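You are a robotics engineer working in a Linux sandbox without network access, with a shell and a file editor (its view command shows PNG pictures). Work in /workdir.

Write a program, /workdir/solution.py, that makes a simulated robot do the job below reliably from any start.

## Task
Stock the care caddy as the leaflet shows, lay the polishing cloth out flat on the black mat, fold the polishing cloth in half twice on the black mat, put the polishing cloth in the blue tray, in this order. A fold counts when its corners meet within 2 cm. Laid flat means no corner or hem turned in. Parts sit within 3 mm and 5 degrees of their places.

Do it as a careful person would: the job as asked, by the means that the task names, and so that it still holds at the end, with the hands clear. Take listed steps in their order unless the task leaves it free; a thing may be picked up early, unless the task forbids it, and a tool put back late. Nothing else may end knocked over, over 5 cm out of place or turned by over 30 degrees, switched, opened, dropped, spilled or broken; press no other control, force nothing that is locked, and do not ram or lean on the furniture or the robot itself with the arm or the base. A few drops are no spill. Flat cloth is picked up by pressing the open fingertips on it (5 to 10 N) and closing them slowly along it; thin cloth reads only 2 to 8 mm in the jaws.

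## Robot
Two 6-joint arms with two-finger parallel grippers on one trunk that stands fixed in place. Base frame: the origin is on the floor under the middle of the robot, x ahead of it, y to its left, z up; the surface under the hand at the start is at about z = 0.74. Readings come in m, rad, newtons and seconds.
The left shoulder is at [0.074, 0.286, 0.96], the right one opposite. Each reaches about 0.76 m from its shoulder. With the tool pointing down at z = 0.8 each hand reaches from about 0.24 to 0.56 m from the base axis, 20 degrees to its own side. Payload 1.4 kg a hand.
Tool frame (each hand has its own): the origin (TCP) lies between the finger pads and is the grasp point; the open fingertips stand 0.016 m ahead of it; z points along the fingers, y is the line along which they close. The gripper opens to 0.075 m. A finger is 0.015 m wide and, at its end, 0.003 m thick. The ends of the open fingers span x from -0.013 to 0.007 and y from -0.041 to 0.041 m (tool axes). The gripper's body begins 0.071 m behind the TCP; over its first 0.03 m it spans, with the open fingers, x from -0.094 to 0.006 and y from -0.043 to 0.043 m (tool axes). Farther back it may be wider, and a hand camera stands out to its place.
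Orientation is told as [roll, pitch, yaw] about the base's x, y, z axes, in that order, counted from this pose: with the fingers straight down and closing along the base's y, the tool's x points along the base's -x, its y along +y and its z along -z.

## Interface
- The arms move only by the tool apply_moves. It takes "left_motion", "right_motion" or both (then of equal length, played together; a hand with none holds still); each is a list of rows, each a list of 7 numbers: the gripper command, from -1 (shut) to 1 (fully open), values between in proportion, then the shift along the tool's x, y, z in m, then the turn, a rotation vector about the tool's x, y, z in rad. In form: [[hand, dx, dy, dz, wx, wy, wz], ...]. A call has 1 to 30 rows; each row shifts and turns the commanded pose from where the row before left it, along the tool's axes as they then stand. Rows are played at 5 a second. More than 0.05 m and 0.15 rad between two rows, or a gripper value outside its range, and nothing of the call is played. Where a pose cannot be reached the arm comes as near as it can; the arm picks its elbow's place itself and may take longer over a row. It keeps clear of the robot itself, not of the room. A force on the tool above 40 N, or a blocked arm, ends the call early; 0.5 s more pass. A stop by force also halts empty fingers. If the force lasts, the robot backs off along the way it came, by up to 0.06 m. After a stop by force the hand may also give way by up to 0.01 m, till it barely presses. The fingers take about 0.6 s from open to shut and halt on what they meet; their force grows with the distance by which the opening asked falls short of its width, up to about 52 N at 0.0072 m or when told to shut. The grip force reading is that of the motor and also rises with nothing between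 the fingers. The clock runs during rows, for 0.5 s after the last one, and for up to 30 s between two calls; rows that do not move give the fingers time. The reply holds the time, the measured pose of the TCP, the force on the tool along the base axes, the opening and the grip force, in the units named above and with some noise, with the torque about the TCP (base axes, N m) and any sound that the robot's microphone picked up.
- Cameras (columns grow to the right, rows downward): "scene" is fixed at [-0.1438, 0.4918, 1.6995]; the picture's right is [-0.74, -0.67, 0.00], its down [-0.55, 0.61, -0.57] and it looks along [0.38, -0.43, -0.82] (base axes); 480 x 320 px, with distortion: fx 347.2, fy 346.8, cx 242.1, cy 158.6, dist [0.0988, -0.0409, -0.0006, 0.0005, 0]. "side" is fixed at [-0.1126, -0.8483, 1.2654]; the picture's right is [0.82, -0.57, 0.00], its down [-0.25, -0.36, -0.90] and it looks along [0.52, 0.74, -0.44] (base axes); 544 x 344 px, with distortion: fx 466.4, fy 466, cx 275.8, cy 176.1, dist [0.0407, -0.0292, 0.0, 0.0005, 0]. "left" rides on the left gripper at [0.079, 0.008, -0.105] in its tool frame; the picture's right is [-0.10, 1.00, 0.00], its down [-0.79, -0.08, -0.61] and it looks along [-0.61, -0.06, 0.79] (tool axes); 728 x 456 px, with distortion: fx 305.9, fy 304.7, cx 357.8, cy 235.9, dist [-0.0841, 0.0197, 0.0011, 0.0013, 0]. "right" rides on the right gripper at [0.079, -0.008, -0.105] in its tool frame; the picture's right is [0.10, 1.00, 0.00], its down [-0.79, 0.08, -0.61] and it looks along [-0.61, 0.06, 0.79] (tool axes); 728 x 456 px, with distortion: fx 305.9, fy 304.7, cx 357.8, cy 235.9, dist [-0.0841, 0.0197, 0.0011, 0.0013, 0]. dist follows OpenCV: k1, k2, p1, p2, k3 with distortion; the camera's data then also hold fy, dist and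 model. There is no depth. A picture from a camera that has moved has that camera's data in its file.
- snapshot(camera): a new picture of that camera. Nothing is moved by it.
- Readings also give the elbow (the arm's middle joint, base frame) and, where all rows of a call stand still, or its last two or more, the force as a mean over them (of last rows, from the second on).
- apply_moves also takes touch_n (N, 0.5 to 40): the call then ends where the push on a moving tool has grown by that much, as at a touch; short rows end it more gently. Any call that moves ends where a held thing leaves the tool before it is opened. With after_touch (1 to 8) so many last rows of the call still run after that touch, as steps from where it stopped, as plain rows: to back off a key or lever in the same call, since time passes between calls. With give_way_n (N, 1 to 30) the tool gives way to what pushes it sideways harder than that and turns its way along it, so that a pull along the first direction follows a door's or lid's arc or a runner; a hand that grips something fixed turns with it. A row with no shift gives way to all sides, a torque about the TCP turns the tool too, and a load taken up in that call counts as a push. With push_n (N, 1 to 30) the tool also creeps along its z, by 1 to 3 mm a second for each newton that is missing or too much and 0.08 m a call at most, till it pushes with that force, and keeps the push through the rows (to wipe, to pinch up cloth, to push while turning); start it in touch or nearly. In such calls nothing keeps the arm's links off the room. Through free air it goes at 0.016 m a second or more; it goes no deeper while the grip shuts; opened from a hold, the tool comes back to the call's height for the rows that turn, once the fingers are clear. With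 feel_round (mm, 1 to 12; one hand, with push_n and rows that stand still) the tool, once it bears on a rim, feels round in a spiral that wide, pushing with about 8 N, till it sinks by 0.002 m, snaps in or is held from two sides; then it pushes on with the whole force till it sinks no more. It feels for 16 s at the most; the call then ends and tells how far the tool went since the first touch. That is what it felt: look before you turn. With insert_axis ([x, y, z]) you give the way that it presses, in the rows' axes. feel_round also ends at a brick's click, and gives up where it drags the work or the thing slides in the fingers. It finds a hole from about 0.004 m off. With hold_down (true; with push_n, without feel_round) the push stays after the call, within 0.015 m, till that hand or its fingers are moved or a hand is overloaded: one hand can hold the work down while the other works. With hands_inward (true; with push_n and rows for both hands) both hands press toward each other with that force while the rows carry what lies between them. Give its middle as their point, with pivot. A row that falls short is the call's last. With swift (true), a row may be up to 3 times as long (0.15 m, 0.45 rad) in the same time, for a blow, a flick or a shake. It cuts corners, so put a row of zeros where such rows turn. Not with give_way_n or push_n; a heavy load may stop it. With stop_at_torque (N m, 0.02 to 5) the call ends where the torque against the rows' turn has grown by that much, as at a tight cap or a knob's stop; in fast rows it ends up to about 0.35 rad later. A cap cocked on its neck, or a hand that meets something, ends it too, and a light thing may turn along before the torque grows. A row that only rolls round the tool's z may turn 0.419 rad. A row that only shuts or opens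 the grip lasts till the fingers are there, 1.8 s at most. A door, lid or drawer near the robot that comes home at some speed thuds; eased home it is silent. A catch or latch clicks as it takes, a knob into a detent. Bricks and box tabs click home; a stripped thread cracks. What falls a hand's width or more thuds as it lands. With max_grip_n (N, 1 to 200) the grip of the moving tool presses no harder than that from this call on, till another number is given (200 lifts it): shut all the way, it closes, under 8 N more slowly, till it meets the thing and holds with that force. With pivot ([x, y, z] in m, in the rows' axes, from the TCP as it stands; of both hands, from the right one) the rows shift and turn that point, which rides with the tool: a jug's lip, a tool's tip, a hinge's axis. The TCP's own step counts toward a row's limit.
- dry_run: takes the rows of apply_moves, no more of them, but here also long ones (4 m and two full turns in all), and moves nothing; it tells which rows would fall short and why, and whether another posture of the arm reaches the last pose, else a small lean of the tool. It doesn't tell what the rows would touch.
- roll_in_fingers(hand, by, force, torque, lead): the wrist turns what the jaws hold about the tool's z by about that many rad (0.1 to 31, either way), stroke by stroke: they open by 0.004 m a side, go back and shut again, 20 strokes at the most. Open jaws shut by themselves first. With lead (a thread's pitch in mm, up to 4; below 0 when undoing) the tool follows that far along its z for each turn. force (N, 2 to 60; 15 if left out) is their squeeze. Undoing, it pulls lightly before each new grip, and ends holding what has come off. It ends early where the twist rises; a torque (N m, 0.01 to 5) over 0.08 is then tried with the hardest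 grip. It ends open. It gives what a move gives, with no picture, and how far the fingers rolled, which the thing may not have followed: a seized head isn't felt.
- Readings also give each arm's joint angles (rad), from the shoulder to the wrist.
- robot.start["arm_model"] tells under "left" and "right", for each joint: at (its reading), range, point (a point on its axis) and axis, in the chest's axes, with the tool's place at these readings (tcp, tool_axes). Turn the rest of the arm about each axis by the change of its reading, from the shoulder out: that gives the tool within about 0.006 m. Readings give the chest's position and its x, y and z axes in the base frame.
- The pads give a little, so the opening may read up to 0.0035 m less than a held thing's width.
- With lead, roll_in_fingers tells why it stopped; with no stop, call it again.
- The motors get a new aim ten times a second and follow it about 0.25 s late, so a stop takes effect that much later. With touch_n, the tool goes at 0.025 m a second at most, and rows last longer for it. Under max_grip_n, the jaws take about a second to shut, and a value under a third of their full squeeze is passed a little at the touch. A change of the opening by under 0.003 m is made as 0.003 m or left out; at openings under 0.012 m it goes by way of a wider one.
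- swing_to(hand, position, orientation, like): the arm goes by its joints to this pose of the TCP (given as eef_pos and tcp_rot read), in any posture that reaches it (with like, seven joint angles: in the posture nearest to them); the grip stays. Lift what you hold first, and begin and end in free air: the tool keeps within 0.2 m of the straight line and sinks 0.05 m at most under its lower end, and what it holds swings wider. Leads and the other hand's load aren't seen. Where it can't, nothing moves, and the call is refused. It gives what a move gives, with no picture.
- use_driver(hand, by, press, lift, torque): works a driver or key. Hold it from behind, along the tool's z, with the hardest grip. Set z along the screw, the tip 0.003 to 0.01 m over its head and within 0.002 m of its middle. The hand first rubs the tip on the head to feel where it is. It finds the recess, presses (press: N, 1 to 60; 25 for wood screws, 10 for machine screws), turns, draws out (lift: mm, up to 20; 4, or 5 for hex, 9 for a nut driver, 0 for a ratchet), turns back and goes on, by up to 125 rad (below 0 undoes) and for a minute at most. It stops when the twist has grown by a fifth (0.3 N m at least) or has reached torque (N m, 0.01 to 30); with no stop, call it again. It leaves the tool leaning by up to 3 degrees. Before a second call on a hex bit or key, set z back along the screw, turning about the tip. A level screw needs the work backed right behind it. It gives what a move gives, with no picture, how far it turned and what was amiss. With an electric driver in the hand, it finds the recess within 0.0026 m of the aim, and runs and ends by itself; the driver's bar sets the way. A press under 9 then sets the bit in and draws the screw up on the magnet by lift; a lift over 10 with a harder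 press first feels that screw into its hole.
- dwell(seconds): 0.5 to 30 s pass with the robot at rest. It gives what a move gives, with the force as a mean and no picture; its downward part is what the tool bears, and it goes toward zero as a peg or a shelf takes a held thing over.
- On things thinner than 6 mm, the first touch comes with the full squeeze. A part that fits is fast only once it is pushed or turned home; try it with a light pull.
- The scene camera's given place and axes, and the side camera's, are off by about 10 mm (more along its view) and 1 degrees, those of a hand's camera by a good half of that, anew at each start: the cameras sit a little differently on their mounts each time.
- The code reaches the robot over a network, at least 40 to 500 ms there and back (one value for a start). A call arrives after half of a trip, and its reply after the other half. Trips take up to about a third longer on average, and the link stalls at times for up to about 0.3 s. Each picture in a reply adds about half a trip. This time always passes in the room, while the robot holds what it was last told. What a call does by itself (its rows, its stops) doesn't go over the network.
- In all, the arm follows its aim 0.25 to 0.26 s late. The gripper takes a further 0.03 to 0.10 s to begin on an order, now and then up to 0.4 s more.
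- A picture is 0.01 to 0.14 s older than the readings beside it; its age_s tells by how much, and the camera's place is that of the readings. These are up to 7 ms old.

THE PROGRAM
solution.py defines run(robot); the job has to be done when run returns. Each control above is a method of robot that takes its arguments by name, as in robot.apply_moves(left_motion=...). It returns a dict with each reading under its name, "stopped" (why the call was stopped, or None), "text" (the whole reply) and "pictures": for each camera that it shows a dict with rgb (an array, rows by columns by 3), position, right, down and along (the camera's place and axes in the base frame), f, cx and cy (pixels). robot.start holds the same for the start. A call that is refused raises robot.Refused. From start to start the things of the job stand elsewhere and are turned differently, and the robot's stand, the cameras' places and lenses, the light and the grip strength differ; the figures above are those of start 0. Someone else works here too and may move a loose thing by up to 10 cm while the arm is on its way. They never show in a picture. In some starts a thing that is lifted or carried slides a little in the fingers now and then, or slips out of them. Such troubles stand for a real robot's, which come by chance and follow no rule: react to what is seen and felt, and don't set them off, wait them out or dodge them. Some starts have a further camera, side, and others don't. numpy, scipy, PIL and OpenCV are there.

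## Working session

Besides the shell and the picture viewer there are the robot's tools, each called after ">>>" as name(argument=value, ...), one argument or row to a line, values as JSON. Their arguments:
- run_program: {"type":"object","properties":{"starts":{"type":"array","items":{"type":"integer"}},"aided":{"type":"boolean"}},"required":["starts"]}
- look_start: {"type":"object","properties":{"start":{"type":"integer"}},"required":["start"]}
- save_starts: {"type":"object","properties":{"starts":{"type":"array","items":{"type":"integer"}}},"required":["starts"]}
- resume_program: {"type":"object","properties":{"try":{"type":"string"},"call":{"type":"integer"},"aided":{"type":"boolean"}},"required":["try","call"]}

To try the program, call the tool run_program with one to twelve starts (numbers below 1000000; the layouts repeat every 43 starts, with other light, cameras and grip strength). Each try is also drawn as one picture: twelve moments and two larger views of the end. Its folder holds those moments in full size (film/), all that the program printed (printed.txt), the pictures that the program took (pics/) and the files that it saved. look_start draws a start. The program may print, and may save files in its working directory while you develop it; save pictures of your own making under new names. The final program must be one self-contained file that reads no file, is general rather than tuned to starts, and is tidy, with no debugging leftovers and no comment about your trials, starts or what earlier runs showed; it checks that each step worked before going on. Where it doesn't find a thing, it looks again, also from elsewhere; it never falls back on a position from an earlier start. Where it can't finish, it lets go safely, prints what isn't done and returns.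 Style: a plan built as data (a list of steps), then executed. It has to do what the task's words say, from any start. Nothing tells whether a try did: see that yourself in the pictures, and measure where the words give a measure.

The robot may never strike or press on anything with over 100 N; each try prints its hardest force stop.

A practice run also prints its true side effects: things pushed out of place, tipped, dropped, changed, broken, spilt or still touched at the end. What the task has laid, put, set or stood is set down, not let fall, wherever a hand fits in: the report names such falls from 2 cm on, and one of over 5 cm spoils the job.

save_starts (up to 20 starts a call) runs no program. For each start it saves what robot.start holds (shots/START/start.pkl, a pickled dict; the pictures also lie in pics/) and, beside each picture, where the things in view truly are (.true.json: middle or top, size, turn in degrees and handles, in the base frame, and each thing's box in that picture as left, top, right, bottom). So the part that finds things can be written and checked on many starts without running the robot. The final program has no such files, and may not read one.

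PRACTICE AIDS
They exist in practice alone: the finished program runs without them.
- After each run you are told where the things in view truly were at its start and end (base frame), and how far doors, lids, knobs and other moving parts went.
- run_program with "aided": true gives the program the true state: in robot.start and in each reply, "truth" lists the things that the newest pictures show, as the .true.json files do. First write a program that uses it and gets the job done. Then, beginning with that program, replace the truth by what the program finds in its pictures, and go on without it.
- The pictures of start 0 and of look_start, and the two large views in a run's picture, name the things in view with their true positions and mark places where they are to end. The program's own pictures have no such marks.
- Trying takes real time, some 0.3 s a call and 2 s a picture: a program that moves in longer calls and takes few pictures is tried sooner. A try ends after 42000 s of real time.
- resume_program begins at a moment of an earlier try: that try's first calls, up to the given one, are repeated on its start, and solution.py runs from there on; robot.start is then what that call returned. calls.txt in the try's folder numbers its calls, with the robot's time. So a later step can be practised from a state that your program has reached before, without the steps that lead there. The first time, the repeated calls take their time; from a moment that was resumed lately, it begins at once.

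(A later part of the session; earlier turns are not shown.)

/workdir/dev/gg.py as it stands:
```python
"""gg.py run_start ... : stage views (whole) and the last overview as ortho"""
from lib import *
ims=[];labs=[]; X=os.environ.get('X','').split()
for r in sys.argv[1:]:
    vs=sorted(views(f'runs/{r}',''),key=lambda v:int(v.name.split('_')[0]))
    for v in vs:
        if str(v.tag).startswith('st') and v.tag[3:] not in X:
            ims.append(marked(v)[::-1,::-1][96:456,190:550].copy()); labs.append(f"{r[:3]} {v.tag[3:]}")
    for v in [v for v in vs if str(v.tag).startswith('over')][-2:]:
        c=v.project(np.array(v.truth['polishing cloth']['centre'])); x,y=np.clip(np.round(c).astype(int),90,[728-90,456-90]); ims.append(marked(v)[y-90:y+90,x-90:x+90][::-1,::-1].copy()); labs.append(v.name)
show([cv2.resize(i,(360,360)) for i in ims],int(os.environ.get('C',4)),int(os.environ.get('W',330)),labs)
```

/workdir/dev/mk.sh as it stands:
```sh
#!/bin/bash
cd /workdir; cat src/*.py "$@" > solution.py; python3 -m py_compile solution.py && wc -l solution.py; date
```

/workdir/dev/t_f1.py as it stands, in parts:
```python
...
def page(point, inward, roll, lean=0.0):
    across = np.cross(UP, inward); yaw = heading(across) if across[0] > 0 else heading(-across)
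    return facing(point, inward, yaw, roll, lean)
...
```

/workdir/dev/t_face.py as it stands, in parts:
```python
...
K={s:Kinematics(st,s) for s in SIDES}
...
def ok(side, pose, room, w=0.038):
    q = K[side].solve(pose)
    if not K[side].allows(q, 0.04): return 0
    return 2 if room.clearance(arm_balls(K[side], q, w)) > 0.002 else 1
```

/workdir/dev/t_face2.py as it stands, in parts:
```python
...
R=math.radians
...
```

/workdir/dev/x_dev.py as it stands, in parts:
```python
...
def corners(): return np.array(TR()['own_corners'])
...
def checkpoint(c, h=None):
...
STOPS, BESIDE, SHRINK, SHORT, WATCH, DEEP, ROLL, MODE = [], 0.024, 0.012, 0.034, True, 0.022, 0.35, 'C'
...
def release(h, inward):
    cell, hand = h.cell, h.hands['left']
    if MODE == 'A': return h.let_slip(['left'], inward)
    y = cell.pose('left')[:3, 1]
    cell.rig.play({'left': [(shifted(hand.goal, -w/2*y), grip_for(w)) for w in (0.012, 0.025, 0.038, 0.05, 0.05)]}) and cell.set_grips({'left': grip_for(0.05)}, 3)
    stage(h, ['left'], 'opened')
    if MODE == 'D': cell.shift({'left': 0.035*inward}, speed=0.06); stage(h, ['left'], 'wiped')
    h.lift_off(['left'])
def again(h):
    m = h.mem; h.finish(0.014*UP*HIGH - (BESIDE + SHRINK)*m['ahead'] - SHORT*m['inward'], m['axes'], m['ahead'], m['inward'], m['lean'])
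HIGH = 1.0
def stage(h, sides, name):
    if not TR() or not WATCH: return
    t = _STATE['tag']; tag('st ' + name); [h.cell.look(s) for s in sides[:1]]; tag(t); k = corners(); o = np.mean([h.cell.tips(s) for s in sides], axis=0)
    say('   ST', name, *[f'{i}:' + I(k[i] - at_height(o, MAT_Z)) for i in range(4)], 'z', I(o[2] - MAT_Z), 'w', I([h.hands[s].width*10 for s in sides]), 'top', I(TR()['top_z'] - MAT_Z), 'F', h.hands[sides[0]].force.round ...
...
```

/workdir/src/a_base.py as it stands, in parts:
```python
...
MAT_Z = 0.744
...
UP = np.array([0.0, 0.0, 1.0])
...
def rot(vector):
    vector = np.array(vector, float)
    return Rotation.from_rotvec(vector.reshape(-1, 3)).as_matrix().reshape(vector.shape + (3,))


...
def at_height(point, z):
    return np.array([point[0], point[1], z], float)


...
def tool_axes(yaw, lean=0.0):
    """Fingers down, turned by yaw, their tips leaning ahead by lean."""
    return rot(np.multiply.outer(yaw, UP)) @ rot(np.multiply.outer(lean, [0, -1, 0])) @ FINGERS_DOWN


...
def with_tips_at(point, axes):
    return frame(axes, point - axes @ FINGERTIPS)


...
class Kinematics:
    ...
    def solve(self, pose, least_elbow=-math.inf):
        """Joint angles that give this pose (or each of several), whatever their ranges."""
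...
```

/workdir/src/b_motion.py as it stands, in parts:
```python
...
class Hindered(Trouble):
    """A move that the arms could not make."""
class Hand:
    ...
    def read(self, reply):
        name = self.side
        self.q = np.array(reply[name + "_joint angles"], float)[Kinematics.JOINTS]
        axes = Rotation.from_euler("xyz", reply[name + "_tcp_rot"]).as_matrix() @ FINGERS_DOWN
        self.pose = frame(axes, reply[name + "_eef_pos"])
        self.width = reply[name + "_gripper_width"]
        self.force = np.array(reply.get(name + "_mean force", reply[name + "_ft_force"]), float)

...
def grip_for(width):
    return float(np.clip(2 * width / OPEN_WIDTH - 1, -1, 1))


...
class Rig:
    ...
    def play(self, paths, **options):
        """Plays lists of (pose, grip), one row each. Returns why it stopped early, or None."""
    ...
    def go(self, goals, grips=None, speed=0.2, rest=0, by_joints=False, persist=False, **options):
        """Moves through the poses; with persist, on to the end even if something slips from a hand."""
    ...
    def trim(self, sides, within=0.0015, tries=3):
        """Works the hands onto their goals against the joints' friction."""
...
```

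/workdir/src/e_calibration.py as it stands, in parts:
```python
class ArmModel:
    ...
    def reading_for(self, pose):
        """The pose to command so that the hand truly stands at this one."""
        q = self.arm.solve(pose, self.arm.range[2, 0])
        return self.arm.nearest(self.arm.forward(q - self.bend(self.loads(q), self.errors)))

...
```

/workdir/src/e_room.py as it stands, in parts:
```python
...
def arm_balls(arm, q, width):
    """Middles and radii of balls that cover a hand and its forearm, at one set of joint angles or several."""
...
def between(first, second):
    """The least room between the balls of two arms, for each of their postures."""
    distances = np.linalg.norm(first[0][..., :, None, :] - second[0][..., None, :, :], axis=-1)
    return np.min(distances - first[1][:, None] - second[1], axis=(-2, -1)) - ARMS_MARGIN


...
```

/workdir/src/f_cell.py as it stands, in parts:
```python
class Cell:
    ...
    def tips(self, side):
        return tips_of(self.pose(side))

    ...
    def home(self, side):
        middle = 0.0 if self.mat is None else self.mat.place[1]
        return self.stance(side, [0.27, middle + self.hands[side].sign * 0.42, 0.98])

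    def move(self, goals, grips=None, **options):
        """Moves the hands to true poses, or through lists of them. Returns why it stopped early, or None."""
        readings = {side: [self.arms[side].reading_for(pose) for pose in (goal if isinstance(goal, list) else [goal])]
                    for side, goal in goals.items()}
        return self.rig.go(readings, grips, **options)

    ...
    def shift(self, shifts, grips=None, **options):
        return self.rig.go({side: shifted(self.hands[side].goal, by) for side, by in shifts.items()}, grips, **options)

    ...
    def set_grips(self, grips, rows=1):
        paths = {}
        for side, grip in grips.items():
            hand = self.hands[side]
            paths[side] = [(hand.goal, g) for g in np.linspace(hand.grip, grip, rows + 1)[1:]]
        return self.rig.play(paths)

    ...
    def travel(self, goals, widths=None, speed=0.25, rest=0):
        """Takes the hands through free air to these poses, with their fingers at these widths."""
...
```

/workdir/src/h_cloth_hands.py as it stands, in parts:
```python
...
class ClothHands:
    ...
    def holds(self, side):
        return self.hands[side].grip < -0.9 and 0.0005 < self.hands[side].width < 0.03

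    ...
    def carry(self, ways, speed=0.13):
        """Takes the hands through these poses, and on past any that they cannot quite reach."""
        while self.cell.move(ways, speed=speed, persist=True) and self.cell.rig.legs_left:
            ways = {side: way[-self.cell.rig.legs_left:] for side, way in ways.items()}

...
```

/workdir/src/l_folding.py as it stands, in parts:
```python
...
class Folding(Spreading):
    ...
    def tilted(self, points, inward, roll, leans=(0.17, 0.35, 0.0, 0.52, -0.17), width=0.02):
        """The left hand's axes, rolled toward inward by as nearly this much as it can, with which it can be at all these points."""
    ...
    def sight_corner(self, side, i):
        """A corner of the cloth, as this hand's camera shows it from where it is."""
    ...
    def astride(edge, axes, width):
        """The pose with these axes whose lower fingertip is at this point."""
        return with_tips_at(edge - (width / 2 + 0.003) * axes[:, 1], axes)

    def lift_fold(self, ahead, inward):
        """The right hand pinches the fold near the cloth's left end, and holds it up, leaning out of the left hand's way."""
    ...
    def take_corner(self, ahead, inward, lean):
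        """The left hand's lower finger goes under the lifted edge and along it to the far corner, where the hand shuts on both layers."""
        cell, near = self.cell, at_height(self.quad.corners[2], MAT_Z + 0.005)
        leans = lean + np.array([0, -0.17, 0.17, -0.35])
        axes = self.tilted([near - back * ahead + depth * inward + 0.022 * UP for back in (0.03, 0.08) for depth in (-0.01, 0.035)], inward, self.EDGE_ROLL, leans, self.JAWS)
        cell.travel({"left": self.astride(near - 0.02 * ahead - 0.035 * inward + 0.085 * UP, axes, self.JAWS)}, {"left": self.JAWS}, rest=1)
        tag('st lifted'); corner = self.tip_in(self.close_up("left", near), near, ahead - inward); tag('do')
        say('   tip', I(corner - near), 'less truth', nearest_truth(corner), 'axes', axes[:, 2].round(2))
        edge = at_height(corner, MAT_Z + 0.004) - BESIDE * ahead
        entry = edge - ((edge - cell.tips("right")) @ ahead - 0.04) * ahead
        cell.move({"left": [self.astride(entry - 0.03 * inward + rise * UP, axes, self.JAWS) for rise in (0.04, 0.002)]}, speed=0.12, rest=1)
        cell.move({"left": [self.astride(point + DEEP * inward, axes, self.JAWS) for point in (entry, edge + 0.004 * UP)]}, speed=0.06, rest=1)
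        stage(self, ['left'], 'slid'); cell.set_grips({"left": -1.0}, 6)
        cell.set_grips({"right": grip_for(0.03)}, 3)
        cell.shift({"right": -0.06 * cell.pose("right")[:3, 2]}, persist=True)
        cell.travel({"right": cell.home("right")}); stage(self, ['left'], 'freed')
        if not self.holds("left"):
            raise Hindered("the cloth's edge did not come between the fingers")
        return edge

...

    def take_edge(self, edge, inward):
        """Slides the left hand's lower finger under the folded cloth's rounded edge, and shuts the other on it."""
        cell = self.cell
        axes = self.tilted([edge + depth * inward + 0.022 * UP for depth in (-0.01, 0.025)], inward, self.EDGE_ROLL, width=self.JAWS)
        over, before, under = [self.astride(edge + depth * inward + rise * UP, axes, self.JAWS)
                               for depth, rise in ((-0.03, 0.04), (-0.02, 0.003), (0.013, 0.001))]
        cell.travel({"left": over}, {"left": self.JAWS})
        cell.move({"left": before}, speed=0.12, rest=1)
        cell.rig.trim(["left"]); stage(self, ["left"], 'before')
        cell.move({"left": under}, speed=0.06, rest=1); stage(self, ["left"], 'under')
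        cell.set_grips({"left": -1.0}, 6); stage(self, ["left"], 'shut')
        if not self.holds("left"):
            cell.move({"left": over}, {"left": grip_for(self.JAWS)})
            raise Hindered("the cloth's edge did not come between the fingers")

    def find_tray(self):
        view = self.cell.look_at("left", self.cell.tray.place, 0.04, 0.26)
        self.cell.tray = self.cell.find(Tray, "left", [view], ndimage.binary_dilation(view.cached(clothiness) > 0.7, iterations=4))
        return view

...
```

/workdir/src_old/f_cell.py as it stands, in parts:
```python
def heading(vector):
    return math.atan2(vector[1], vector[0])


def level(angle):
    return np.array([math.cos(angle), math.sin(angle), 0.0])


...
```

```bash
cd /workdir && cat src/b_motion.py
```

```text
class Trouble(Exception):
    """A step that cannot be finished."""


class Hindered(Trouble):
    """A move that the arms could not make."""


class Hand:
    """What one hand was last told, and what it last read."""

    FRICTION = np.array([0.0035, 0.010, 0.011, 0.007, 0.005, 0.006])

    def __init__(self, start, side):
        self.side = side
        self.sign = 1.0 if side == "left" else -1.0
        self.arm = Kinematics(start, side)
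        self.read(start)
        self.goal = self.arm.first.copy()
        self.aim = self.arm.first.copy()
        self.lead = np.zeros(6)
        self.grip = 1.0

    def read(self, reply):
        name = self.side
        self.q = np.array(reply[name + "_joint angles"], float)[Kinematics.JOINTS]
        axes = Rotation.from_euler("xyz", reply[name + "_tcp_rot"]).as_matrix() @ FINGERS_DOWN
        self.pose = frame(axes, reply[name + "_eef_pos"])
        self.width = reply[name + "_gripper_width"]
        self.force = np.array(reply.get(name + "_mean force", reply[name + "_ft_force"]), float)

    def allow_for(self, error):
        """Takes it that the hand stands this far off its goal, so that the next move makes up for it."""
        self.goal, self.aim = shifted(self.goal, error), shifted(self.aim, error)

    def commands(self, path):
        """For each (pose, grip): the pose to command, led by as much as the joints trail, and that lead."""
        q, lead, result = self.arm.solve(self.goal), self.lead, []
        for pose, _ in path:
            new = self.arm.solve(pose)
            lead = np.clip(lead + 12 * (new - q), -self.FRICTION, self.FRICTION)
            q = new
            result.append((self.arm.forward(q + lead) @ inverse(self.arm.forward(q)) @ pose, lead))
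        return result


def grip_for(width):
    return float(np.clip(2 * width / OPEN_WIDTH - 1, -1, 1))


def gap(a, b):
    """Distance and angle between two poses."""
    return np.linalg.norm(a[:3, 3] - b[:3, 3]), np.linalg.norm(rotvec(a[:3, :3].T @ b[:3, :3]))


class Rig:
    """Turns poses in the robot's readings into rows, and keeps track of the commanded poses."""

    def __init__(self, robot):
        self.robot = robot
        self.hands = {side: Hand(robot.start, side) for side in SIDES}
        self.reply = robot.start
        self.rows_played = self.legs_left = 0

    def take(self, reply):
        self.reply = reply
        for hand in self.hands.values():
            hand.read(reply)
        return reply

    def play(self, paths, **options):
        """Plays lists of (pose, grip), one row each. Returns why it stopped early, or None."""
        count = max(len(path) for path in paths.values())
        for first in range(0, count, 30):
            motions, parts = {}, {}
            for side, path in paths.items():
                hand = self.hands[side]
                part = [(hand.arm.nearest(pose), grip) for pose, grip in (path + path[-1:] * count)[first:min(first + 30, count)]]
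                parts[side] = [(*row, *command) for row, command in zip(part, hand.commands(part))]
                rows, last = [], hand.aim
                for _, grip, aim, _ in parts[side]:
                    step = inverse(last) @ aim
                    six = np.r_[step[:3, 3], rotvec(step[:3, :3])]
                    six /= max(1.0, np.linalg.norm(six[:3]) / 0.049, np.linalg.norm(six[3:]) / 0.148)
                    rows.append([float(v) for v in (grip, *six)])
                    last = last @ nudge(six)
                parts[side][-1] = (*parts[side][-1][:2], last, parts[side][-1][3])
                motions[side + "_motion"] = rows
            reply = self.take(self.robot.apply_moves(**motions, **options))
            why = reply["stopped"] or " ".join(reply[key] for key in reply if "out of reach" in key)
            row = re.search(r"row (\d+)", why)
            played = int(row[1]) - 1 if row else min(29, count - first - 1)
            astray = [self.follow(self.hands[side], part[min(played, len(part) - 1)], options) for side, part in parts.items()]
            if why or any(astray):
                self.rows_played = first + played
                return why or "a hand fell short of its path"
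        return None

    def follow(self, hand, row, options):
        """Works out where a call that ended in this row left the commanded pose; true if the hand is far off it."""
        hand.goal, hand.grip, hand.aim, hand.lead = row
        distance, angle = gap(hand.goal, hand.pose)
        astray = angle > 0.1 or (distance > 0.03 + max(hand.force[2], 0.0) / 500 and "push_n" not in options)
        if astray or self.reply["stopped"] or any(key.startswith(hand.side) and "out of reach" in key for key in self.reply):
            hand.goal, hand.aim, hand.lead = hand.pose.copy(), hand.pose.copy(), np.zeros(6)
        elif "push_n" in options:
            along = hand.goal[:3, 2]
            off = along * (along @ (hand.pose[:3, 3] - hand.goal[:3, 3]))
            hand.goal, hand.aim = shifted(hand.goal, off), shifted(hand.aim, off + 0.002 * along)
        return astray

    def route(self, goals, grips=None, speed=0.2, by_joints=False):
        """Rows that take the hands together through their lists of poses, and the leg that each row is on."""
        paths, legs = {side: [] for side in goals}, []
        last = {side: self.hands[side].goal for side in goals}
        for leg in range(max(len(goal) for goal in goals.values())):
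            ends = {side: goal[min(leg, len(goal) - 1)] for side, goal in goals.items()}
            curves = {side: self.curve(self.hands[side], last[side], end, by_joints) for side, end in ends.items()}
            rows = 1
            for curve in curves.values():
                poses = [curve(s) for s in np.linspace(0, 1, 7)]
                distance, angle = 6 * np.max([gap(a, b) for a, b in zip(poses, poses[1:])], axis=0)
                rows = max(rows, math.ceil(distance / min(0.035, speed / 5) - 1e-6), math.ceil(angle / 0.11))
            for side, curve in curves.items():
                grip = (grips or {}).get(side, self.hands[side].grip)
                paths[side] += [(curve((i + 1) / rows), grip) for i in range(rows)]
            legs += [leg] * rows
            last = ends
        return paths, legs

    @staticmethod
    def curve(hand, a, b, by_joints):
        """The way from pose a to b: straight where the arm can do that, else by its joints."""
        qa, qb = hand.arm.solve(a), hand.arm.solve(b)
        if by_joints or not hand.arm.allows(hand.arm.solve(blend(a, b, 0.5))):
            return lambda s: hand.arm.forward(qa + s * (qb - qa))
        return lambda s: blend(a, b, s)

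    def go(self, goals, grips=None, speed=0.2, rest=0, by_joints=False, persist=False, **options):
        """Moves through the poses; with persist, on to the end even if something slips from a hand."""
        goals = {side: goal if isinstance(goal, list) else [goal] for side, goal in goals.items()}
        paths, legs = self.route(goals, grips, speed, by_joints)
        stopped = self.play({side: path + path[-1:] * rest for side, path in paths.items()}, **options)
        leg = legs[min(self.rows_played, len(legs) - 1)]
        self.legs_left = legs[-1] - leg if stopped else 0
        if persist and stopped and "left the tool" in stopped:
            return self.go({side: goal[min(leg, len(goal) - 1):] for side, goal in goals.items()},
                           grips, speed, rest, by_joints, persist, **options)
        if not stopped and not options:
            for side in goals:
                hand = self.hands[side]
                if hand.pose[2, 3] > MAT_Z + 0.1:
                    turn = rot(0.2 * rotvec(hand.pose[:3, :3] @ hand.goal[:3, :3].T))
                    hand.aim = frame(turn @ hand.aim[:3, :3], hand.aim[:3, 3] + 0.3 * (hand.pose[:3, 3] - hand.goal[:3, 3]))
        return stopped

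    def trim(self, sides, within=0.0015, tries=3):
        """Works the hands onto their goals against the joints' friction."""
        for _ in range(tries):
            paths = {}
            for side in sides:
                hand = self.hands[side]
                error = hand.pose[:3, 3] - hand.goal[:3, 3]
                if np.linalg.norm(error) > within and hand.force[2] < 5:
                    paths[side] = [(hand.goal, hand.grip)]
                    hand.allow_for(error)
            if not paths or self.play(paths):
                return

    def foresee(self, paths):
        """Whether the robot finds every (pose, grip) of these lists in reach, once it has got to the first."""
        motions, count = {}, max(len(path) for path in paths.values())
        for side, path in paths.items():
            path = (path + path[-1:] * count)[:count]
            steps = [inverse(a) @ b for a, (b, _) in zip([self.hands[side].aim] + [pose for pose, _ in path], path)]
            motions[side + "_motion"] = [[float(v) for v in (grip, *step[:3, 3], *rotvec(step[:3, :3]))]
                                         for step, (_, grip) in zip(steps, path)]
        try:
            text = self.robot.dry_run(**motions)["text"]
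        except self.robot.Refused:
            return False
        return all(rows.strip() == "1" for rows in re.findall(r"fall short: row ([\d, ]+)", text))

    def picture(self, camera):
        return self.robot.snapshot(camera=camera)["pictures"][camera]
```

```bash
cd /workdir && python3 - <<'E'
p='src/l_folding.py'; s=open(p).read()
a=s.index("        stage(self, ['left'], 'slid'); cell.set_grips"); b=s.index("    def take_edge")
s=s[:a]+'''        cell.set_grips({"left": -1.0}, 6); stage(self, ['left'], 'shut')
        return edge

    @staticmethod
    def arc(hinge, inward, reach, degrees):
        """Points on the way of a flap's end round its hinge, low enough to leave the rest of the cloth lying."""
        angles = np.radians(degrees)[:, None]
        return hinge + reach * (0.6 * np.sin(angles) * UP - np.cos(angles) * (1 - 0.12 * np.sin(np.minimum(2 * angles, math.pi)) ** 2) * inward)

    def turn_flap(self, hinge, ahead, inward, lean):
        """Both hands, leaning apart, carry the flap's corners over; the right one lets its corner unroll."""
        cell = self.cell
        near = hinge + ((cell.tips("right") - hinge) @ ahead) * ahead + 0.008 * UP
        far = self.arc(hinge, inward, 0.126, [25, 45, 65, 85, 105, LAST])
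        self.carry({"left": [with_tips_at(point, self.tilted(point, inward, roll, lean + np.array([0, -0.17, 0.17])))
                             for point, roll in zip(far, (0.95, 0.8, 0.7, 0.7, 0.7, 0.7))],
                    "right": [with_tips_at(point, tool_axes(heading(-inward), LEANS))
                              for point in self.arc(near, inward, REACH, [28, 45, 65, 90, 115, LAST + 15])]}, 0.1)
        stage(self, ['left'], 'over'); stage(self, ['right'], 'over')
        cell.set_grips({"right": grip_for(0.03)}, 3)
        cell.shift({"right": 0.08 * inward + 0.01 * UP}, speed=0.1, persist=True)
        stage(self, ['right'], 'unrolled')
        cell.travel({"right": cell.home("right")})
        if not self.holds("left"):
            raise Hindered("the cloth's edge did not come between the fingers")

    def fold_again(self):
        """Both hands turn the halved cloth's left half over onto the other, like a page."""
        ahead, inward = level(self.quad.yaw), level(self.quad.yaw - math.pi / 2)
        landing = 0.014 * UP - (BESIDE + SHRINK) * ahead - SHORT * inward
        axes = self.tilted(at_height(self.quad.corners[1], MAT_Z) + landing + 0.012 * inward, inward, ROLL)
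        lean = math.asin(axes[:, 2] @ ahead)
        self.lift_fold(ahead, inward)
        hinge = self.take_corner(ahead, inward, lean) + 0.139 * inward
        self.mem = dict(hinge=hinge, axes=axes, ahead=ahead, inward=inward, lean=lean); checkpoint(self.cell, self)
        self.finish(hinge, landing, axes, ahead, inward, lean)

    def finish(self, hinge, landing, axes, ahead, inward, lean):
        self.turn_flap(hinge, ahead, inward, lean)
        self.carry({"left": [with_tips_at(self.cell.tips("left"), axes)]}); stage(self, ["left"], 'top')
        end = self.sight_corner("left", 1) + landing
        self.carry({"left": [with_tips_at(end + rise * UP - back * inward, axes) for back, rise in ((0.015, 0.025), (0.004, 0.01), (0, 0))]}, 0.1); stage(self, ["left"], 'placed')
        release(self, inward)

'''+s[b:]
s=s.replace('''                               for depth, rise in ((-0.03, 0.04), (-0.02, 0.003), (0.013, 0.001))]''','''                               for depth, rise in ((-0.03, 0.04), (-0.02, 0.0), (UNDER, -0.002))]''')
s=s.replace('''        cell.rig.trim(["left"]); stage(self, ["left"], 'before')''','''        stage(self, ["left"], 'before')''')
open(p,'w').write(s)
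p='dev/x_dev.py'; s=open(p).read()
s=s.replace("m = h.mem; h.finish(0.014","m = h.mem; h.finish(m['hinge'], 0.014").replace("HIGH = 1.0\n","HIGH, LAST, LEANS, REACH, UNDER = 1.0, 125, 0.9, 0.1, 0.024\n")
open(p,'w').write(s)
E
cat dev/t_face2.py | head -30; sed -n '/    def leaning/,/    def move/p' src/f_cell.py;  sed -n '/    def room_at/,/    def [a-z]*(/p' src/f_cell.py | head -40; sed -n '/def best_place/,/^$/p' src/k_spreading.py
```

```text
from t_face import *
R=math.radians
raw=pickle.load(open('/tmp/rooms.pkl','rb')); rooms={}
for m,d in raw.items():
    r=Room()
    for n,(c,x) in d.items(): t=globals()[c].__new__(globals()[c]); t.__dict__.update(x); r.things[n]=t
    rooms[(round(float(m[0]),3),round(float(m[1]),2))]=r
def facing(point, inward, yaw, roll, lean):
    return with_tips_at(point, rot(np.multiply.outer(-np.asarray(roll), np.cross(UP, inward))) @ tool_axes(yaw, lean))
X=np.array([1.,0,0])
if __name__=='__main__':
  for m in sorted(rooms):
    room=rooms[m]; xn=np.clip(0.275,m[0]-0.177,m[0]-0.095); cy=np.clip(0,m[1]-0.035,m[1]+0.035); o=f'{m} xn {xn:.3f}'
    for lean in (10,20,30):
      o+=f' | lean {lean}:'; P={}
      for side,sg in (('left',1),('right',-1)):
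        hem=np.array([xn,cy+sg*0.075,MAT_Z]); yaw=-sg*math.pi/2
        ins=[r for r in range(0,60,3) if all(ok(side,facing(hem+d*X+0.025*(math.cos(R(r))*X+math.sin(R(r))*UP),X,yaw,R(r),R(lean)),room,0.044)==2 for d in (-0.008,0.01))]
        end=np.array([xn+0.266,cy+sg*0.0885,MAT_Z+0.016])
        rel=[r for r in range(-30,60,3) if all(ok(side,facing(end+d*X+z*UP,X,yaw,R(r),R(lean)),room,0.02)==2 for d,z in ((0,0.01),(0.02,0)))]
        o+=f" {max(ins) if ins else '-':>2}/{min(rel) if rel else '-':>3}"
        P[side]=[arm_balls(K[side],K[side].solve(p),0.044) for p in (facing(hem+0.025*X,X,yaw,R(max(ins or [0])),R(lean)),facing(end,X,yaw,R(min(rel or [0])),R(lean)))]
      o+=' gap '+','.join(f"{1000*between(a,b):.0f}" for a,b in zip(P['left'],P['right']))
    print(o)
    def leaning(self, side, point, axes, least=0.0, width=0.0):
        """The pose with the fingertips at this point that leans out from these axes no more than it must."""
        leans = least + np.radians(np.arange(0, 86, 5))
        poses = with_tips_at(point, rot(np.outer(leans, level(self.radial(side, point) - math.pi / 2))) @ axes)
        fitting = np.flatnonzero(self.room_at(side, poses, width) > 0.004)
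        return poses[fitting[0]] if len(fitting) else None

    def above(self, side, pose, height):
        """A pose drawn back from this one by that height, leaning out if the arm's reach asks for it."""
        back = -height * unit(pose[:3, 2] - UP)
        found = self.leaning(side, tips_of(pose) + back, pose[:3, :3])
        return self.hands[side].arm.nearest(shifted(pose, back)) if found is None else found

    def stance(self, side, point, yaw=None, least=0.0):
        yaw = self.radial(side, point) if yaw is None else yaw
        pose = self.leaning(side, np.array(point, float), tool_axes(yaw), least)
        if pose is None:
            raise Hindered(f"the {side} hand cannot reach {np.round(point, 2)}")
        return pose

    def home(self, side):
        middle = 0.0 if self.mat is None else self.mat.place[1]
        return self.stance(side, [0.27, middle + self.hands[side].sign * 0.42, 0.98])

    def move(self, goals, grips=None, **options):
    def room_at(self, side, poses, width, skip=()):
        """How much room the arm has at a pose, or at each of several; -1 where it cannot get there."""
        arm = self.hands[side].arm
        q = arm.solve(poses)
        return np.where(self.arms[side].allows(q), self.room.clearance(arm_balls(arm, q, width), skip), -1.0)

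    def leaning(self, side, point, axes, least=0.0, width=0.0):
    def best_place(self):
        """Where on the mat the middle of the open cloth is easiest to reach."""
        return np.clip([0.42, 0.0, MAT_Z], self.middle - [0.028, 0.02, 0], self.middle + [0.028, 0.02, 0])
```

```bash
cd /workdir && dev/mk.sh dev/hooks.py dev/x_dev.py && cat dev/t_face.py | head -20; cat > dev/t_two.py <<'E'
from t_face2 import *
Y=np.array([0,1.,0]); inw=-Y
def rolled(axes,toward,roll): return rot(np.multiply.outer(roll,np.cross(toward,UP)))@axes
def arc(hinge,reach,deg):
    a=np.radians(deg)[:,None]; return hinge+reach*(0.6*np.sin(a)*UP-np.cos(a)*(1-0.12*np.sin(np.minimum(2*a,math.pi))**2)*inw)
for m in sorted(rooms):
    room=rooms[m]; xe=max(m[0]-0.135,0.31); cy=np.clip(0,m[1]-0.02,m[1]+0.02); o=f'{m}'
    xn=xe-0.013; far=np.array([xn+0.145-0.024,cy,MAT_Z+0.004]); near=np.array([xn+0.026,cy,MAT_Z+0.012])
    L=arc(far,0.126,[25,45,65,85,105,125]); Rr=arc(near,0.1,[28,45,65,90,115,140])
    for lean in (0.17,0.35):
        o+=f' | L{lean}:'; Lp=[with_tips_at(p,rolled(tool_axes(0.0,lean),inw,r)) for p,r in zip(L,(0.95,0.8,0.7,0.7,0.7,0.7))]
        o+=''.join(str(ok('left',p,room,0.01)) for p in Lp)
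    Lp=[with_tips_at(p,rolled(tool_axes(0.0,0.17),inw,r)) for p,r in zip(L,(0.95,0.8,0.7,0.7,0.7,0.7))]
    for yaw,lean in ((90,0.75),(90,0.9),(75,0.9)):
        Rp=[with_tips_at(p,tool_axes(R(yaw),lean)) for p in list(Rr)+[Rr[-1]+0.04*inw+0.005*UP,Rr[-1]+0.08*inw+0.01*UP]]
        o+=f' | R{yaw},{lean}:'+''.join(str(ok('right',p,room,0.02)) for p in Rp)+f" gap {min(1000*between(arm_balls(K['left'],K['left'].solve(a),0.01),arm_balls(K['right'],K['right'].solve(b),0.01)) for a,b in zip(Lp,Rp)):.0f}"
    print(o)
E
./py dev/t_two.py
```

```text
2906 solution.py
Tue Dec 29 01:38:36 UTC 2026
import sys,pickle,json,glob,numpy as np,math,types
S=types.ModuleType('S'); sys.modules['S']=S
exec(''.join(open(f).read() for f in sorted(glob.glob('/workdir/src/*.py'))),S.__dict__)
globals().update({k:v for k,v in S.__dict__.items() if not k.startswith('__')})
np.set_printoptions(precision=2,suppress=True,linewidth=200)
st=pickle.load(open('/workdir/shots/0/start.pkl','rb'))
K={s:Kinematics(st,s) for s in SIDES}
print(K['left'].range)
def truth(s):
    th={}
    for f in glob.glob(f'/workdir/shots/{s}/pics/*.true.json'):
        for t in json.load(open(f))['things']: th[t['name']]=t
    return th
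if __name__=='__main__':
    th=truth(0)
    for k,v in th.items(): print(k,{a:b for a,b in v.items() if a not in('name','box')})
    print([ (p.name,p.__dict__) for p in PARTS])
def face(point, psi, roll, flip, bank=0.0):
    d = level(psi); z = math.sin(roll)*d - math.cos(roll)*UP; y = flip*(math.cos(roll)*d + math.sin(roll)*UP)
    return with_tips_at(point, np.column_stack([np.cross(y, z), y, z]) @ rot([0, 0, bank]))
[[-2.58  3.02]
 [-1.54  2.06]
 [ 0.5   3.05]
 [-1.54  1.54]
 [ 0.03  3.11]
 [-2.06  2.06]]
(0.353, -0.12) | L0.17:222222 | L0.35:222222 | R90,0.75:22222222 gap 18 | R90,0.9:22222222 gap 31 | R75,0.9:22222222 gap 32
(0.353, -0.07) | L0.17:222222 | L0.35:222222 | R90,0.75:22222222 gap 18 | R90,0.9:22222222 gap 31 | R75,0.9:22222222 gap 32
(0.353, -0.02) | L0.17:222222 | L0.35:222222 | R90,0.75:22222222 gap 18 | R90,0.9:22222222 gap 31 | R75,0.9:22222222 gap 32
(0.353, 0.03) | L0.17:222222 | L0.35:222222 | R90,0.75:22222222 gap 18 | R90,0.9:22222222 gap 31 | R75,0.9:22222222 gap 32
(0.353, 0.08) | L0.17:222222 | L0.35:222222 | R90,0.75:22222222 gap 18 | R90,0.9:22222222 gap 31 | R75,0.9:22222222 gap 32
(0.353, 0.13) | L0.17:222222 | L0.35:222222 | R90,0.75:22222222 gap 18 | R90,0.9:22222222 gap 31 | R75,0.9:22222222 gap 32
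(0.403, -0.12) | L0.17:222222 | L0.35:222222 | R90,0.75:22222222 gap 18 | R90,0.9:22222222 gap 31 | R75,0.9:22222222 gap 32
(0.403, -0.07) | L0.17:222222 | L0.35:222222 | R90,0.75:22222222 gap 18 | R90,0.9:22222222 gap 31 | R75,0.9:22222222 gap 32
(0.403, -0.02) | L0.17:222222 | L0.35:222222 | R90,0.75:22222222 gap 18 | R90,0.9:22222222 gap 31 | R75,0.9:22222222 gap 32
(0.403, 0.03) | L0.17:222222 | L0.35:222222 | R90,0.75:22222222 gap 18 | R90,0.9:22222222 gap 31 | R75,0.9:22222222 gap 32
(0.403, 0.08) | L0.17:222222 | L0.35:222222 | R90,0.75:22222222 gap 18 | R90,0.9:22222222 gap 31 | R75,0.9:22222222 gap 32
(0.453, -0.12) | L0.17:222222 | L0.35:222222 | R90,0.75:22222222 gap 18 | R90,0.9:22222222 gap 31 | R75,0.9:22222222 gap 32
(0.453, -0.07) | L0.17:222222 | L0.35:222222 | R90,0.75:22222222 gap 18 | R90,0.9:22222222 gap 31 | R75,0.9:22222222 gap 32
(0.453, -0.02) | L0.17:222222 | L0.35:222222 | R90,0.75:22222222 gap 18 | R90,0.9:22222222 gap 31 | R75,0.9:22222222 gap 32
(0.453, 0.03) | L0.17:222222 | L0.35:222222 | R90,0.75:22222222 gap 18 | R90,0.9:22222222 gap 31 | R75,0.9:22222222 gap 32
(0.503, -0.02) | L0.17:222222 | L0.35:222222 | R90,0.75:22222222 gap 18 | R90,0.9:22222222 gap 31 | R75,0.9:22222222 gap 32
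(0.503, 0.08) | L0.17:222222 | L0.35:222222 | R90,0.75:22222222 gap 18 | R90,0.9:22222222 gap 31 | R75,0.9:22222222 gap 32
```

```bash
cd /workdir && echo "146 135_start5 155 look('F');h.fold_again();look('G');h.put_away();look('T')" >> dev/resume.txt
```

```text
(no output)
```

>>> resume_program(
  try="135_start5",
  call=155,
  aided=true,
)

```text
start 5: the program ran to its end; ended at 392 s after 59 calls; force stops 0; side effects: none; picture: runs/146_start5/film.png
truly, at the start (base frame, m): floor oil bottle middle [0.219, -0.456, 0.79], turned -174.0 degrees; beeswax jar middle [0.288, -0.432, 0.76], turned 9.0 degrees; felt buffer middle [0.3, -0.551, 0.764], turned -9.0 degrees; light stain pot middle [0.24, -0.352, 0.763], turned -49.0 degrees; dark stain pot middle [0.279, -0.297, 0.763], turned -172.0 degrees; polishing cloth middle [0.47, 0.301, 0.76], its own corners [[0.431, 0.285, 0.741], [0.487, 0.192, 0.741], [0.421, 0.252, 0.747], [0.538, 0.385, 0.743]], 22% lying open; black mat top [0.353, -0.07, 0.744], turned -90.0 degrees; tray top [0.283, 0.285, 0.744], turned -92.0 degrees; care caddy middle [0.423, -0.395, 0.753], turned -90.0 degrees; blue tray middle [0.283, 0.285, 0.75], turned -92.0 degrees; leaflet middle [0.679, -0.193, 0.873], turned -100.0 degrees
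truly, at the end (base frame, m): floor oil bottle middle [0.219, -0.456, 0.79], turned -174.0 degrees; beeswax jar middle [0.288, -0.432, 0.76], turned 9.0 degrees; felt buffer middle [0.3, -0.551, 0.764], turned -9.0 degrees; light stain pot middle [0.24, -0.352, 0.763], turned -49.0 degrees; dark stain pot middle [0.279, -0.297, 0.763], turned -172.0 degrees; polishing cloth middle [0.271, 0.314, 0.75], its own corners [[0.326, 0.242, 0.745], [0.348, 0.26, 0.75], [0.338, 0.235, 0.75], [0.328, 0.24, 0.747]], 27% lying open; black mat top [0.353, -0.07, 0.744], turned -90.0 degrees; tray top [0.283, 0.285, 0.744], turned -92.0 degrees; blue tray middle [0.283, 0.285, 0.75], turned -92.0 degrees; shipping label middle [0.323, 0.555, 0.815], turned -90.0 degrees; label feeder middle [0.349, 0.555, 0.777], turned -90.0 degrees; care caddy middle [0.423, -0.395, 0.753], turned -90.0 degrees; yellow plug middle [0.33, -0.68, 0.747], turned -90.0 degrees; yellow lead middle [0.231, -0.71, 0.743]; yellow plug middle [0.33, -0.74, 0.747], turned -90.0 degrees; gypsum cube middle [0.423, -0.748, 0.775], turned -90.0 degrees
```

```bash
cd /workdir && cat runs/146_start5/log.txt | cut -c1-330; ./py dev/gg.py 146_start5
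```

```text
[158 t280.9 r9] STATE Fr open 0.5 area 0.0421 sides [146,289,142,291] fill 0.987 dent 1 yaw -0 box [146,292] mat 1 MEET {21:10,30:4} z [7,1,2,9]
[160 t286.9 r17]    corner 3 [-4,2,0] less truth ['[-128,11,1]', '[-138,13,2]']
[165 t301.6 r87]    note apply_moves {} {'stopped': 'stopped in row 5 (right hand): the held thing left the tool; the commanded pose is now the measured one', 'stopped in row 5 (right hand)': 'the held thing left the tool; the commanded pose is now the measured one'}
[168 t304.3 r114]    ST pinched 0:[107,-261,7] 1:[107,25,1] 2:[100,26,2] 3:[111,-261,8] z 10 w [39] top 18 F [ 2.  2. -1.]
[171 t311.2 r155]    tip [-14,7,-2] less truth ['[11,3,2]', '[18,2,0]'] axes [ 0.17 -0.86 -0.49]
[175 t319.9 r206]    ST shut 0:[14,-257,7] 1:[14,14,40] 2:[18,15,43] 3:[17,-256,8] z 29 w [25] top 64 F [-1. -0.  1.]
[177 t324.5 r239]    ST over 0:[17,-78,7] 1:[17,14,79] 2:[20,13,81] 3:[20,-77,9] z 65 w [24] top 81 F [-2.  3. -0.]
[178 t324.5 r248]    ST over 0:[96,-74,7] 1:[96,17,79] 2:[99,17,81] 3:[99,-73,9] z 49 w [38] top 81 F [0. 0. 0.]
[181 t329.9 r276]    ST unrolled 0:[96,11,7] 1:[96,102,79] 2:[99,102,81] 3:[99,12,9] z 53 w [297] top 82 F [0. 1. 0.]
[184 t338.1 r322]    ST top 0:[14,-78,7] 1:[19,6,82] 2:[22,5,85] 3:[17,-77,9] z 66 w [24] top 85 F [-2.  3. -1.]
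[185 t338.1 r329]    corner 1 [-4,5,0] less truth ['[17,-1,-6]', '[20,0,-4]']
[187 t341.4 r349]    ST placed 0:[10,-39,4] 1:[19,7,35] 2:[22,6,39] 3:[12,-39,6] z 20 w [24] top 41 F [-1.  2.  1.]
[189 t344.1 r367]    ST opened 0:[13,-19,1] 1:[26,-16,7] 2:[26,-29,4] 3:[16,-20,3] z 22 w [503] top 21 F [-3.  2.  1.]
[193 t350.8 r380] STATE Gr open 0.27 area 0.0221 sides [158,146,148,143] fill 0.953 dent 12 yaw 0 box [157,148] mat 1 at [[-7,2,1],[6,5,7],[6,-8,4],[-4,1,3]] MAX 17 xy 16
[197 t360.7 r392]    corner 2 [2,2,0] less truth ['[13,136,-4]', '[26,139,2]']
[200 t366.5 r403]    ST before 0:[44,-147,1] 1:[57,-144,7] 2:[57,-157,4] 3:[47,-148,3] z 22 w [449] top 21 F [-2.  2.  2.]
[202 t369.3 r413]    ST under 0:[42,-106,1] 1:[55,-103,7] 2:[55,-115,4] 3:[45,-106,3] z 23 w [449] top 28 F [-0.  0.  0.]
[204 t373.3 r438]    ST shut 0:[44,-105,1] 1:[62,-94,6] 2:[57,-115,5] 3:[47,-105,3] z 18 w [27] top 34 F [-1.  1.  0.]
[206 t378.5 r484]    ST rim 0:[47,-100,3] 1:[67,-79,5] 2:[60,-104,10] 3:[50,-100,5] z 54 w [27] top 78 F [ 0. -0. -1.]
[208 t382.1 r517]    ST in 0:[38,-118,1] 1:[60,-100,6] 2:[50,-125,6] 3:[40,-120,3] z 18 w [27] top 40 F [-0. -0.  4.]
[214 t391.4 r557] STATE Tr open 0.27 area 0.0220 sides [165,146,142,141] fill 0.911 dent 10 yaw -3 box [163,148] mat 0 at [[-9,-2,1],[13,16,6],[3,-9,6],[-7,-4,3]] MAX 29 xy 28 tray [86,90] mid [-3,15] top 0.774
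[214 t391.4 r557] END
```

View /workdir/view/a.png

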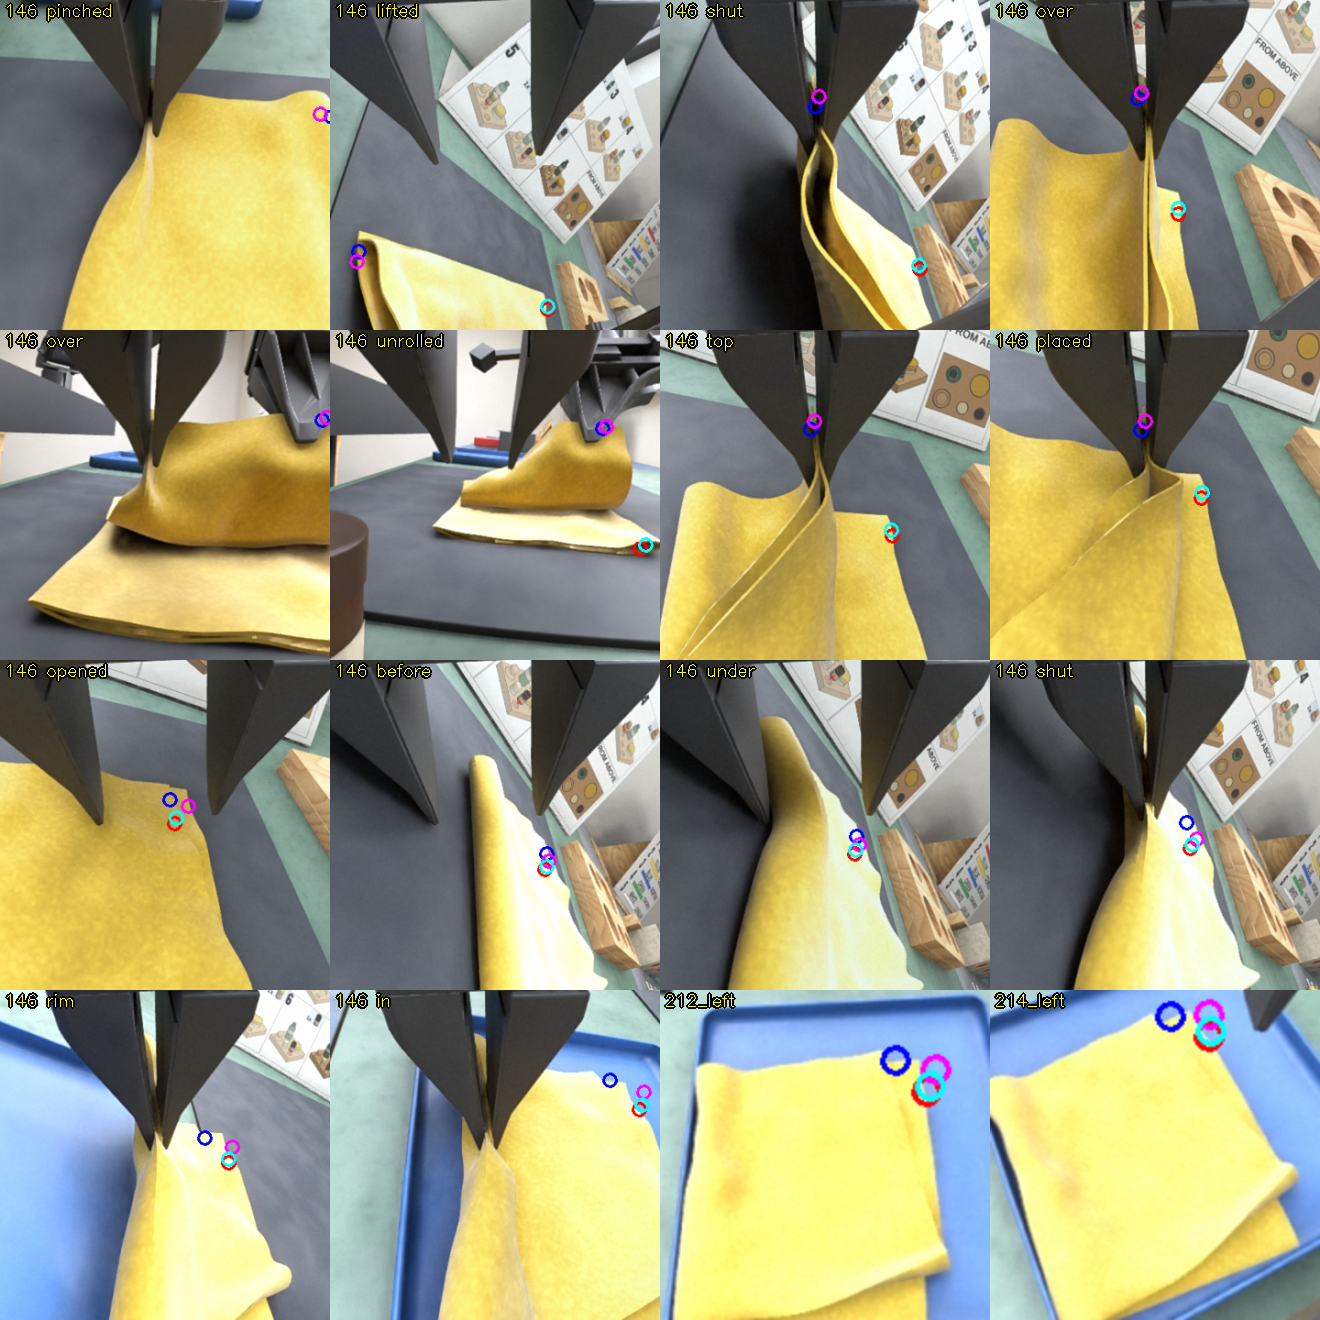

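```bash
cd /workdir && awk '$1>=171 && $1<=190' runs/146_start5/calls.log | cut -c1-200; python3 - <<'E'
p='src/l_folding.py'; s=open(p).read()
a=s.index("    def turn_flap"); b=s.index("    def fold_again")
s=s[:a]+'''    def raise_flap(self, hinge, ahead, inward, lean):
        """Both hands, leaning apart, stand the flap up by its corners; then the right one lets go."""
        cell = self.cell
        near = hinge + ((cell.tips("right") - hinge) @ ahead - BACK) * ahead + 0.012 * UP
        self.carry({"left": [with_tips_at(point, self.tilted(point, inward, roll, lean + np.array([0, -0.17, 0.17])))
                             for point, roll in zip(self.arc(hinge, inward, 0.126, [25, 45, 70, LAST]), (0.95, 0.8, 0.7, 0.7))],
                    "right": [with_tips_at(point, tool_axes(heading(-inward), LEANS)) for point in self.arc(near, inward, REACH, [28, 45, 70, LAST])]}, 0.1)
        stage(self, ['right'], 'over')
        cell.set_grips({"right": grip_for(0.04)}, 3)
        cell.shift({"right": 0.08 * inward + 0.04 * UP}, speed=0.1, persist=True)
        stage(self, ['right'], 'unrolled')
        cell.travel({"right": cell.home("right")})
        if not self.holds("left"):
            raise Hindered("the cloth's edge did not come between the fingers")

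'''+s[b:]
a=s.index("        self.turn_flap(hinge"); b=s.index("        release(self, inward)")
s=s[:a]+'''        self.raise_flap(hinge, ahead, inward, lean)
        self.carry({"left": [with_tips_at(self.arc(hinge, inward, 0.126, [110])[0], axes)]}, 0.1); stage(self, ["left"], 'top')
        end = self.sight_corner("left", 1) + landing
        self.carry({"left": [with_tips_at(end + rise * UP - back * inward, axes) for back, rise in ((0.03, 0.04), (0.008, 0.015), (0, 0))]}, 0.1)
        self.cell.rig.trim(["left"]); stage(self, ["left"], 'placed')
'''+s[b:]
a=s.index("    def take_edge"); b=s.index("    def find_tray")
s=s[:a]+'''    def take_edge(self, edge, inward):
        """Slides the left hand's lower finger under the folded cloth's rounded edge, while the other comes straight down on it."""
        cell = self.cell
        axes = self.tilted([edge + depth * inward + 0.022 * UP for depth in (-0.01, 0.025)], inward, self.EDGE_ROLL, width=self.JAWS)
        over, before = [self.astride(edge - back * inward + rise * UP, axes, self.JAWS) for back, rise in ((0.03, 0.04), (0.02, 0.0))]
        cell.travel({"left": over}, {"left": self.JAWS})
        cell.move({"left": before}, speed=0.12, rest=1)
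        stage(self, ["left"], 'before')
        slant, widths = abs(axes[:, 1] @ inward), np.linspace(self.JAWS, 0, 8)
        poses = [self.astride(edge + (UNDER - STROKE * slant * width) * inward - 0.002 * UP, axes, width) for width in widths]
        cell.move({"left": poses[0]}, speed=0.06, rest=1); stage(self, ["left"], 'under')
        cell.rig.play({"left": [(cell.arms["left"].reading_for(pose), grip_for(width)) for pose, width in zip(poses, widths)]})
        cell.set_grips({"left": -1.0}); stage(self, ["left"], 'shut')
        if not self.holds("left"):
            cell.move({"left": over}, {"left": grip_for(self.JAWS)})
            raise Hindered("the cloth's edge did not come between the fingers")

'''+s[b:]
open(p,'w').write(s)
p='dev/x_dev.py'; s=open(p).read()
s=s.replace("HIGH, LAST, LEANS, REACH, UNDER = 1.0, 125, 0.9, 0.1, 0.024\n","HIGH, LAST, LEANS, REACH, UNDER, STROKE, BACK = 1.0, 95, 0.9, 0.105, 0.032, 1.0, 0.014\n")
open(p,'w').write(s)
E
dev/mk.sh dev/hooks.py dev/x_dev.py; ls runs/146_start5/ck; echo "147 146_start5 175 again(h);look('G');h.put_away();look('T')" >> dev/resume.txt
```

```text
172 314.4 go l tips [366,122,26] aim [53,-5,80] F [-0.8,-0.3,0.3] w 44.5 tilt -859 | r tips [322,67,42] aim [0,2,5] F [0.0,0.5,-0.7] w 3.8 tilt 3 |
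173 317.4 go l tips [407,68,30] aim [-41,49,-2] F [-1.2,-0.1,1.0] w 44.5 tilt -862 | r tips [322,67,42] aim [0,2,5] F [0.7,0.4,0.6] w 3.8 tilt 3 |
174 319.9 set_grips l tips [406,69,29] aim [-2,0,-1] F [-0.8,-0.3,0.6] w 2.5 tilt -862 | r tips [322,67,42] aim [0,2,5] F [0.4,0.7,-0.3] w 3.8 tilt 3 |
176 324.5 go l tips [403,-110,65] aim [0,179,-37] F [-2.4,2.8,-0.2] w 2.4 tilt -640 | r tips [324,-114,49] aim [6,178,-3] F [0.2,0.1,0.4] w 3.8 tilt -11 |
179 327.9 set_grips l tips [403,-110,65] aim [-1,-1,-2] F [-1.4,0.8,0.1] w 2.4 tilt -640 | r tips [318,-115,47] aim [-3,0,-1] F [0.2,0.4,0.5] w 29.7 tilt 11 |
180 329.9 go l tips [403,-110,65] aim [-1,0,-2] F [-1.1,1.1,-0.4] w 2.4 tilt -641 | r tips [324,-199,53] aim [-6,78,-10] F [0.3,0.8,0.1] w 29.7 tilt -4 |
182 336.3 go l tips [403,-110,65] aim [-1,0,-2] F [-1.1,0.4,-0.3] w 2.4 tilt -641 | r tips [271,-487,232] aim [46,267,-181] F [0.3,0.6,-1.0] w 29.7 tilt 6 |
183 338.1 go l tips [406,-110,66] aim [-4,5,-5] F [-1.7,2.6,-0.8] w 2.4 tilt -338 | r tips [271,-488,232] aim [-1,0,8] F [0.1,0.4,0.0] w 29.7 tilt 6 |
186 341.4 go l tips [411,-155,20] aim [-8,43,43] F [-0.7,1.5,0.8] w 2.4 tilt -350 | r tips [271,-488,232] aim [-1,0,8] F [-1.1,0.0,0.3] w 29.7 tilt 6 |
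188 344.1 release l tips [408,-175,22] aim [-2,18,-10] F [-2.6,2.2,1.2] w 50.3 tilt -339 | r tips [271,-488,232] aim [-2,0,7] F [0.0,0.0,-1.3] w 29.7 tilt 6 |
190 346.3 go l tips [403,-161,73] aim [-1,-17,-53] F [2.3,-2.5,-0.7] w 50.3 tilt -319 | r tips [271,-488,233] aim [-2,0,7] F [-0.2,-0.2,-0.2] w 29.7 tilt 6 |
2907 solution.py
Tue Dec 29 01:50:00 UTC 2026
158.pkl
175.pkl
193.pkl
214.pkl
start.pkl
```

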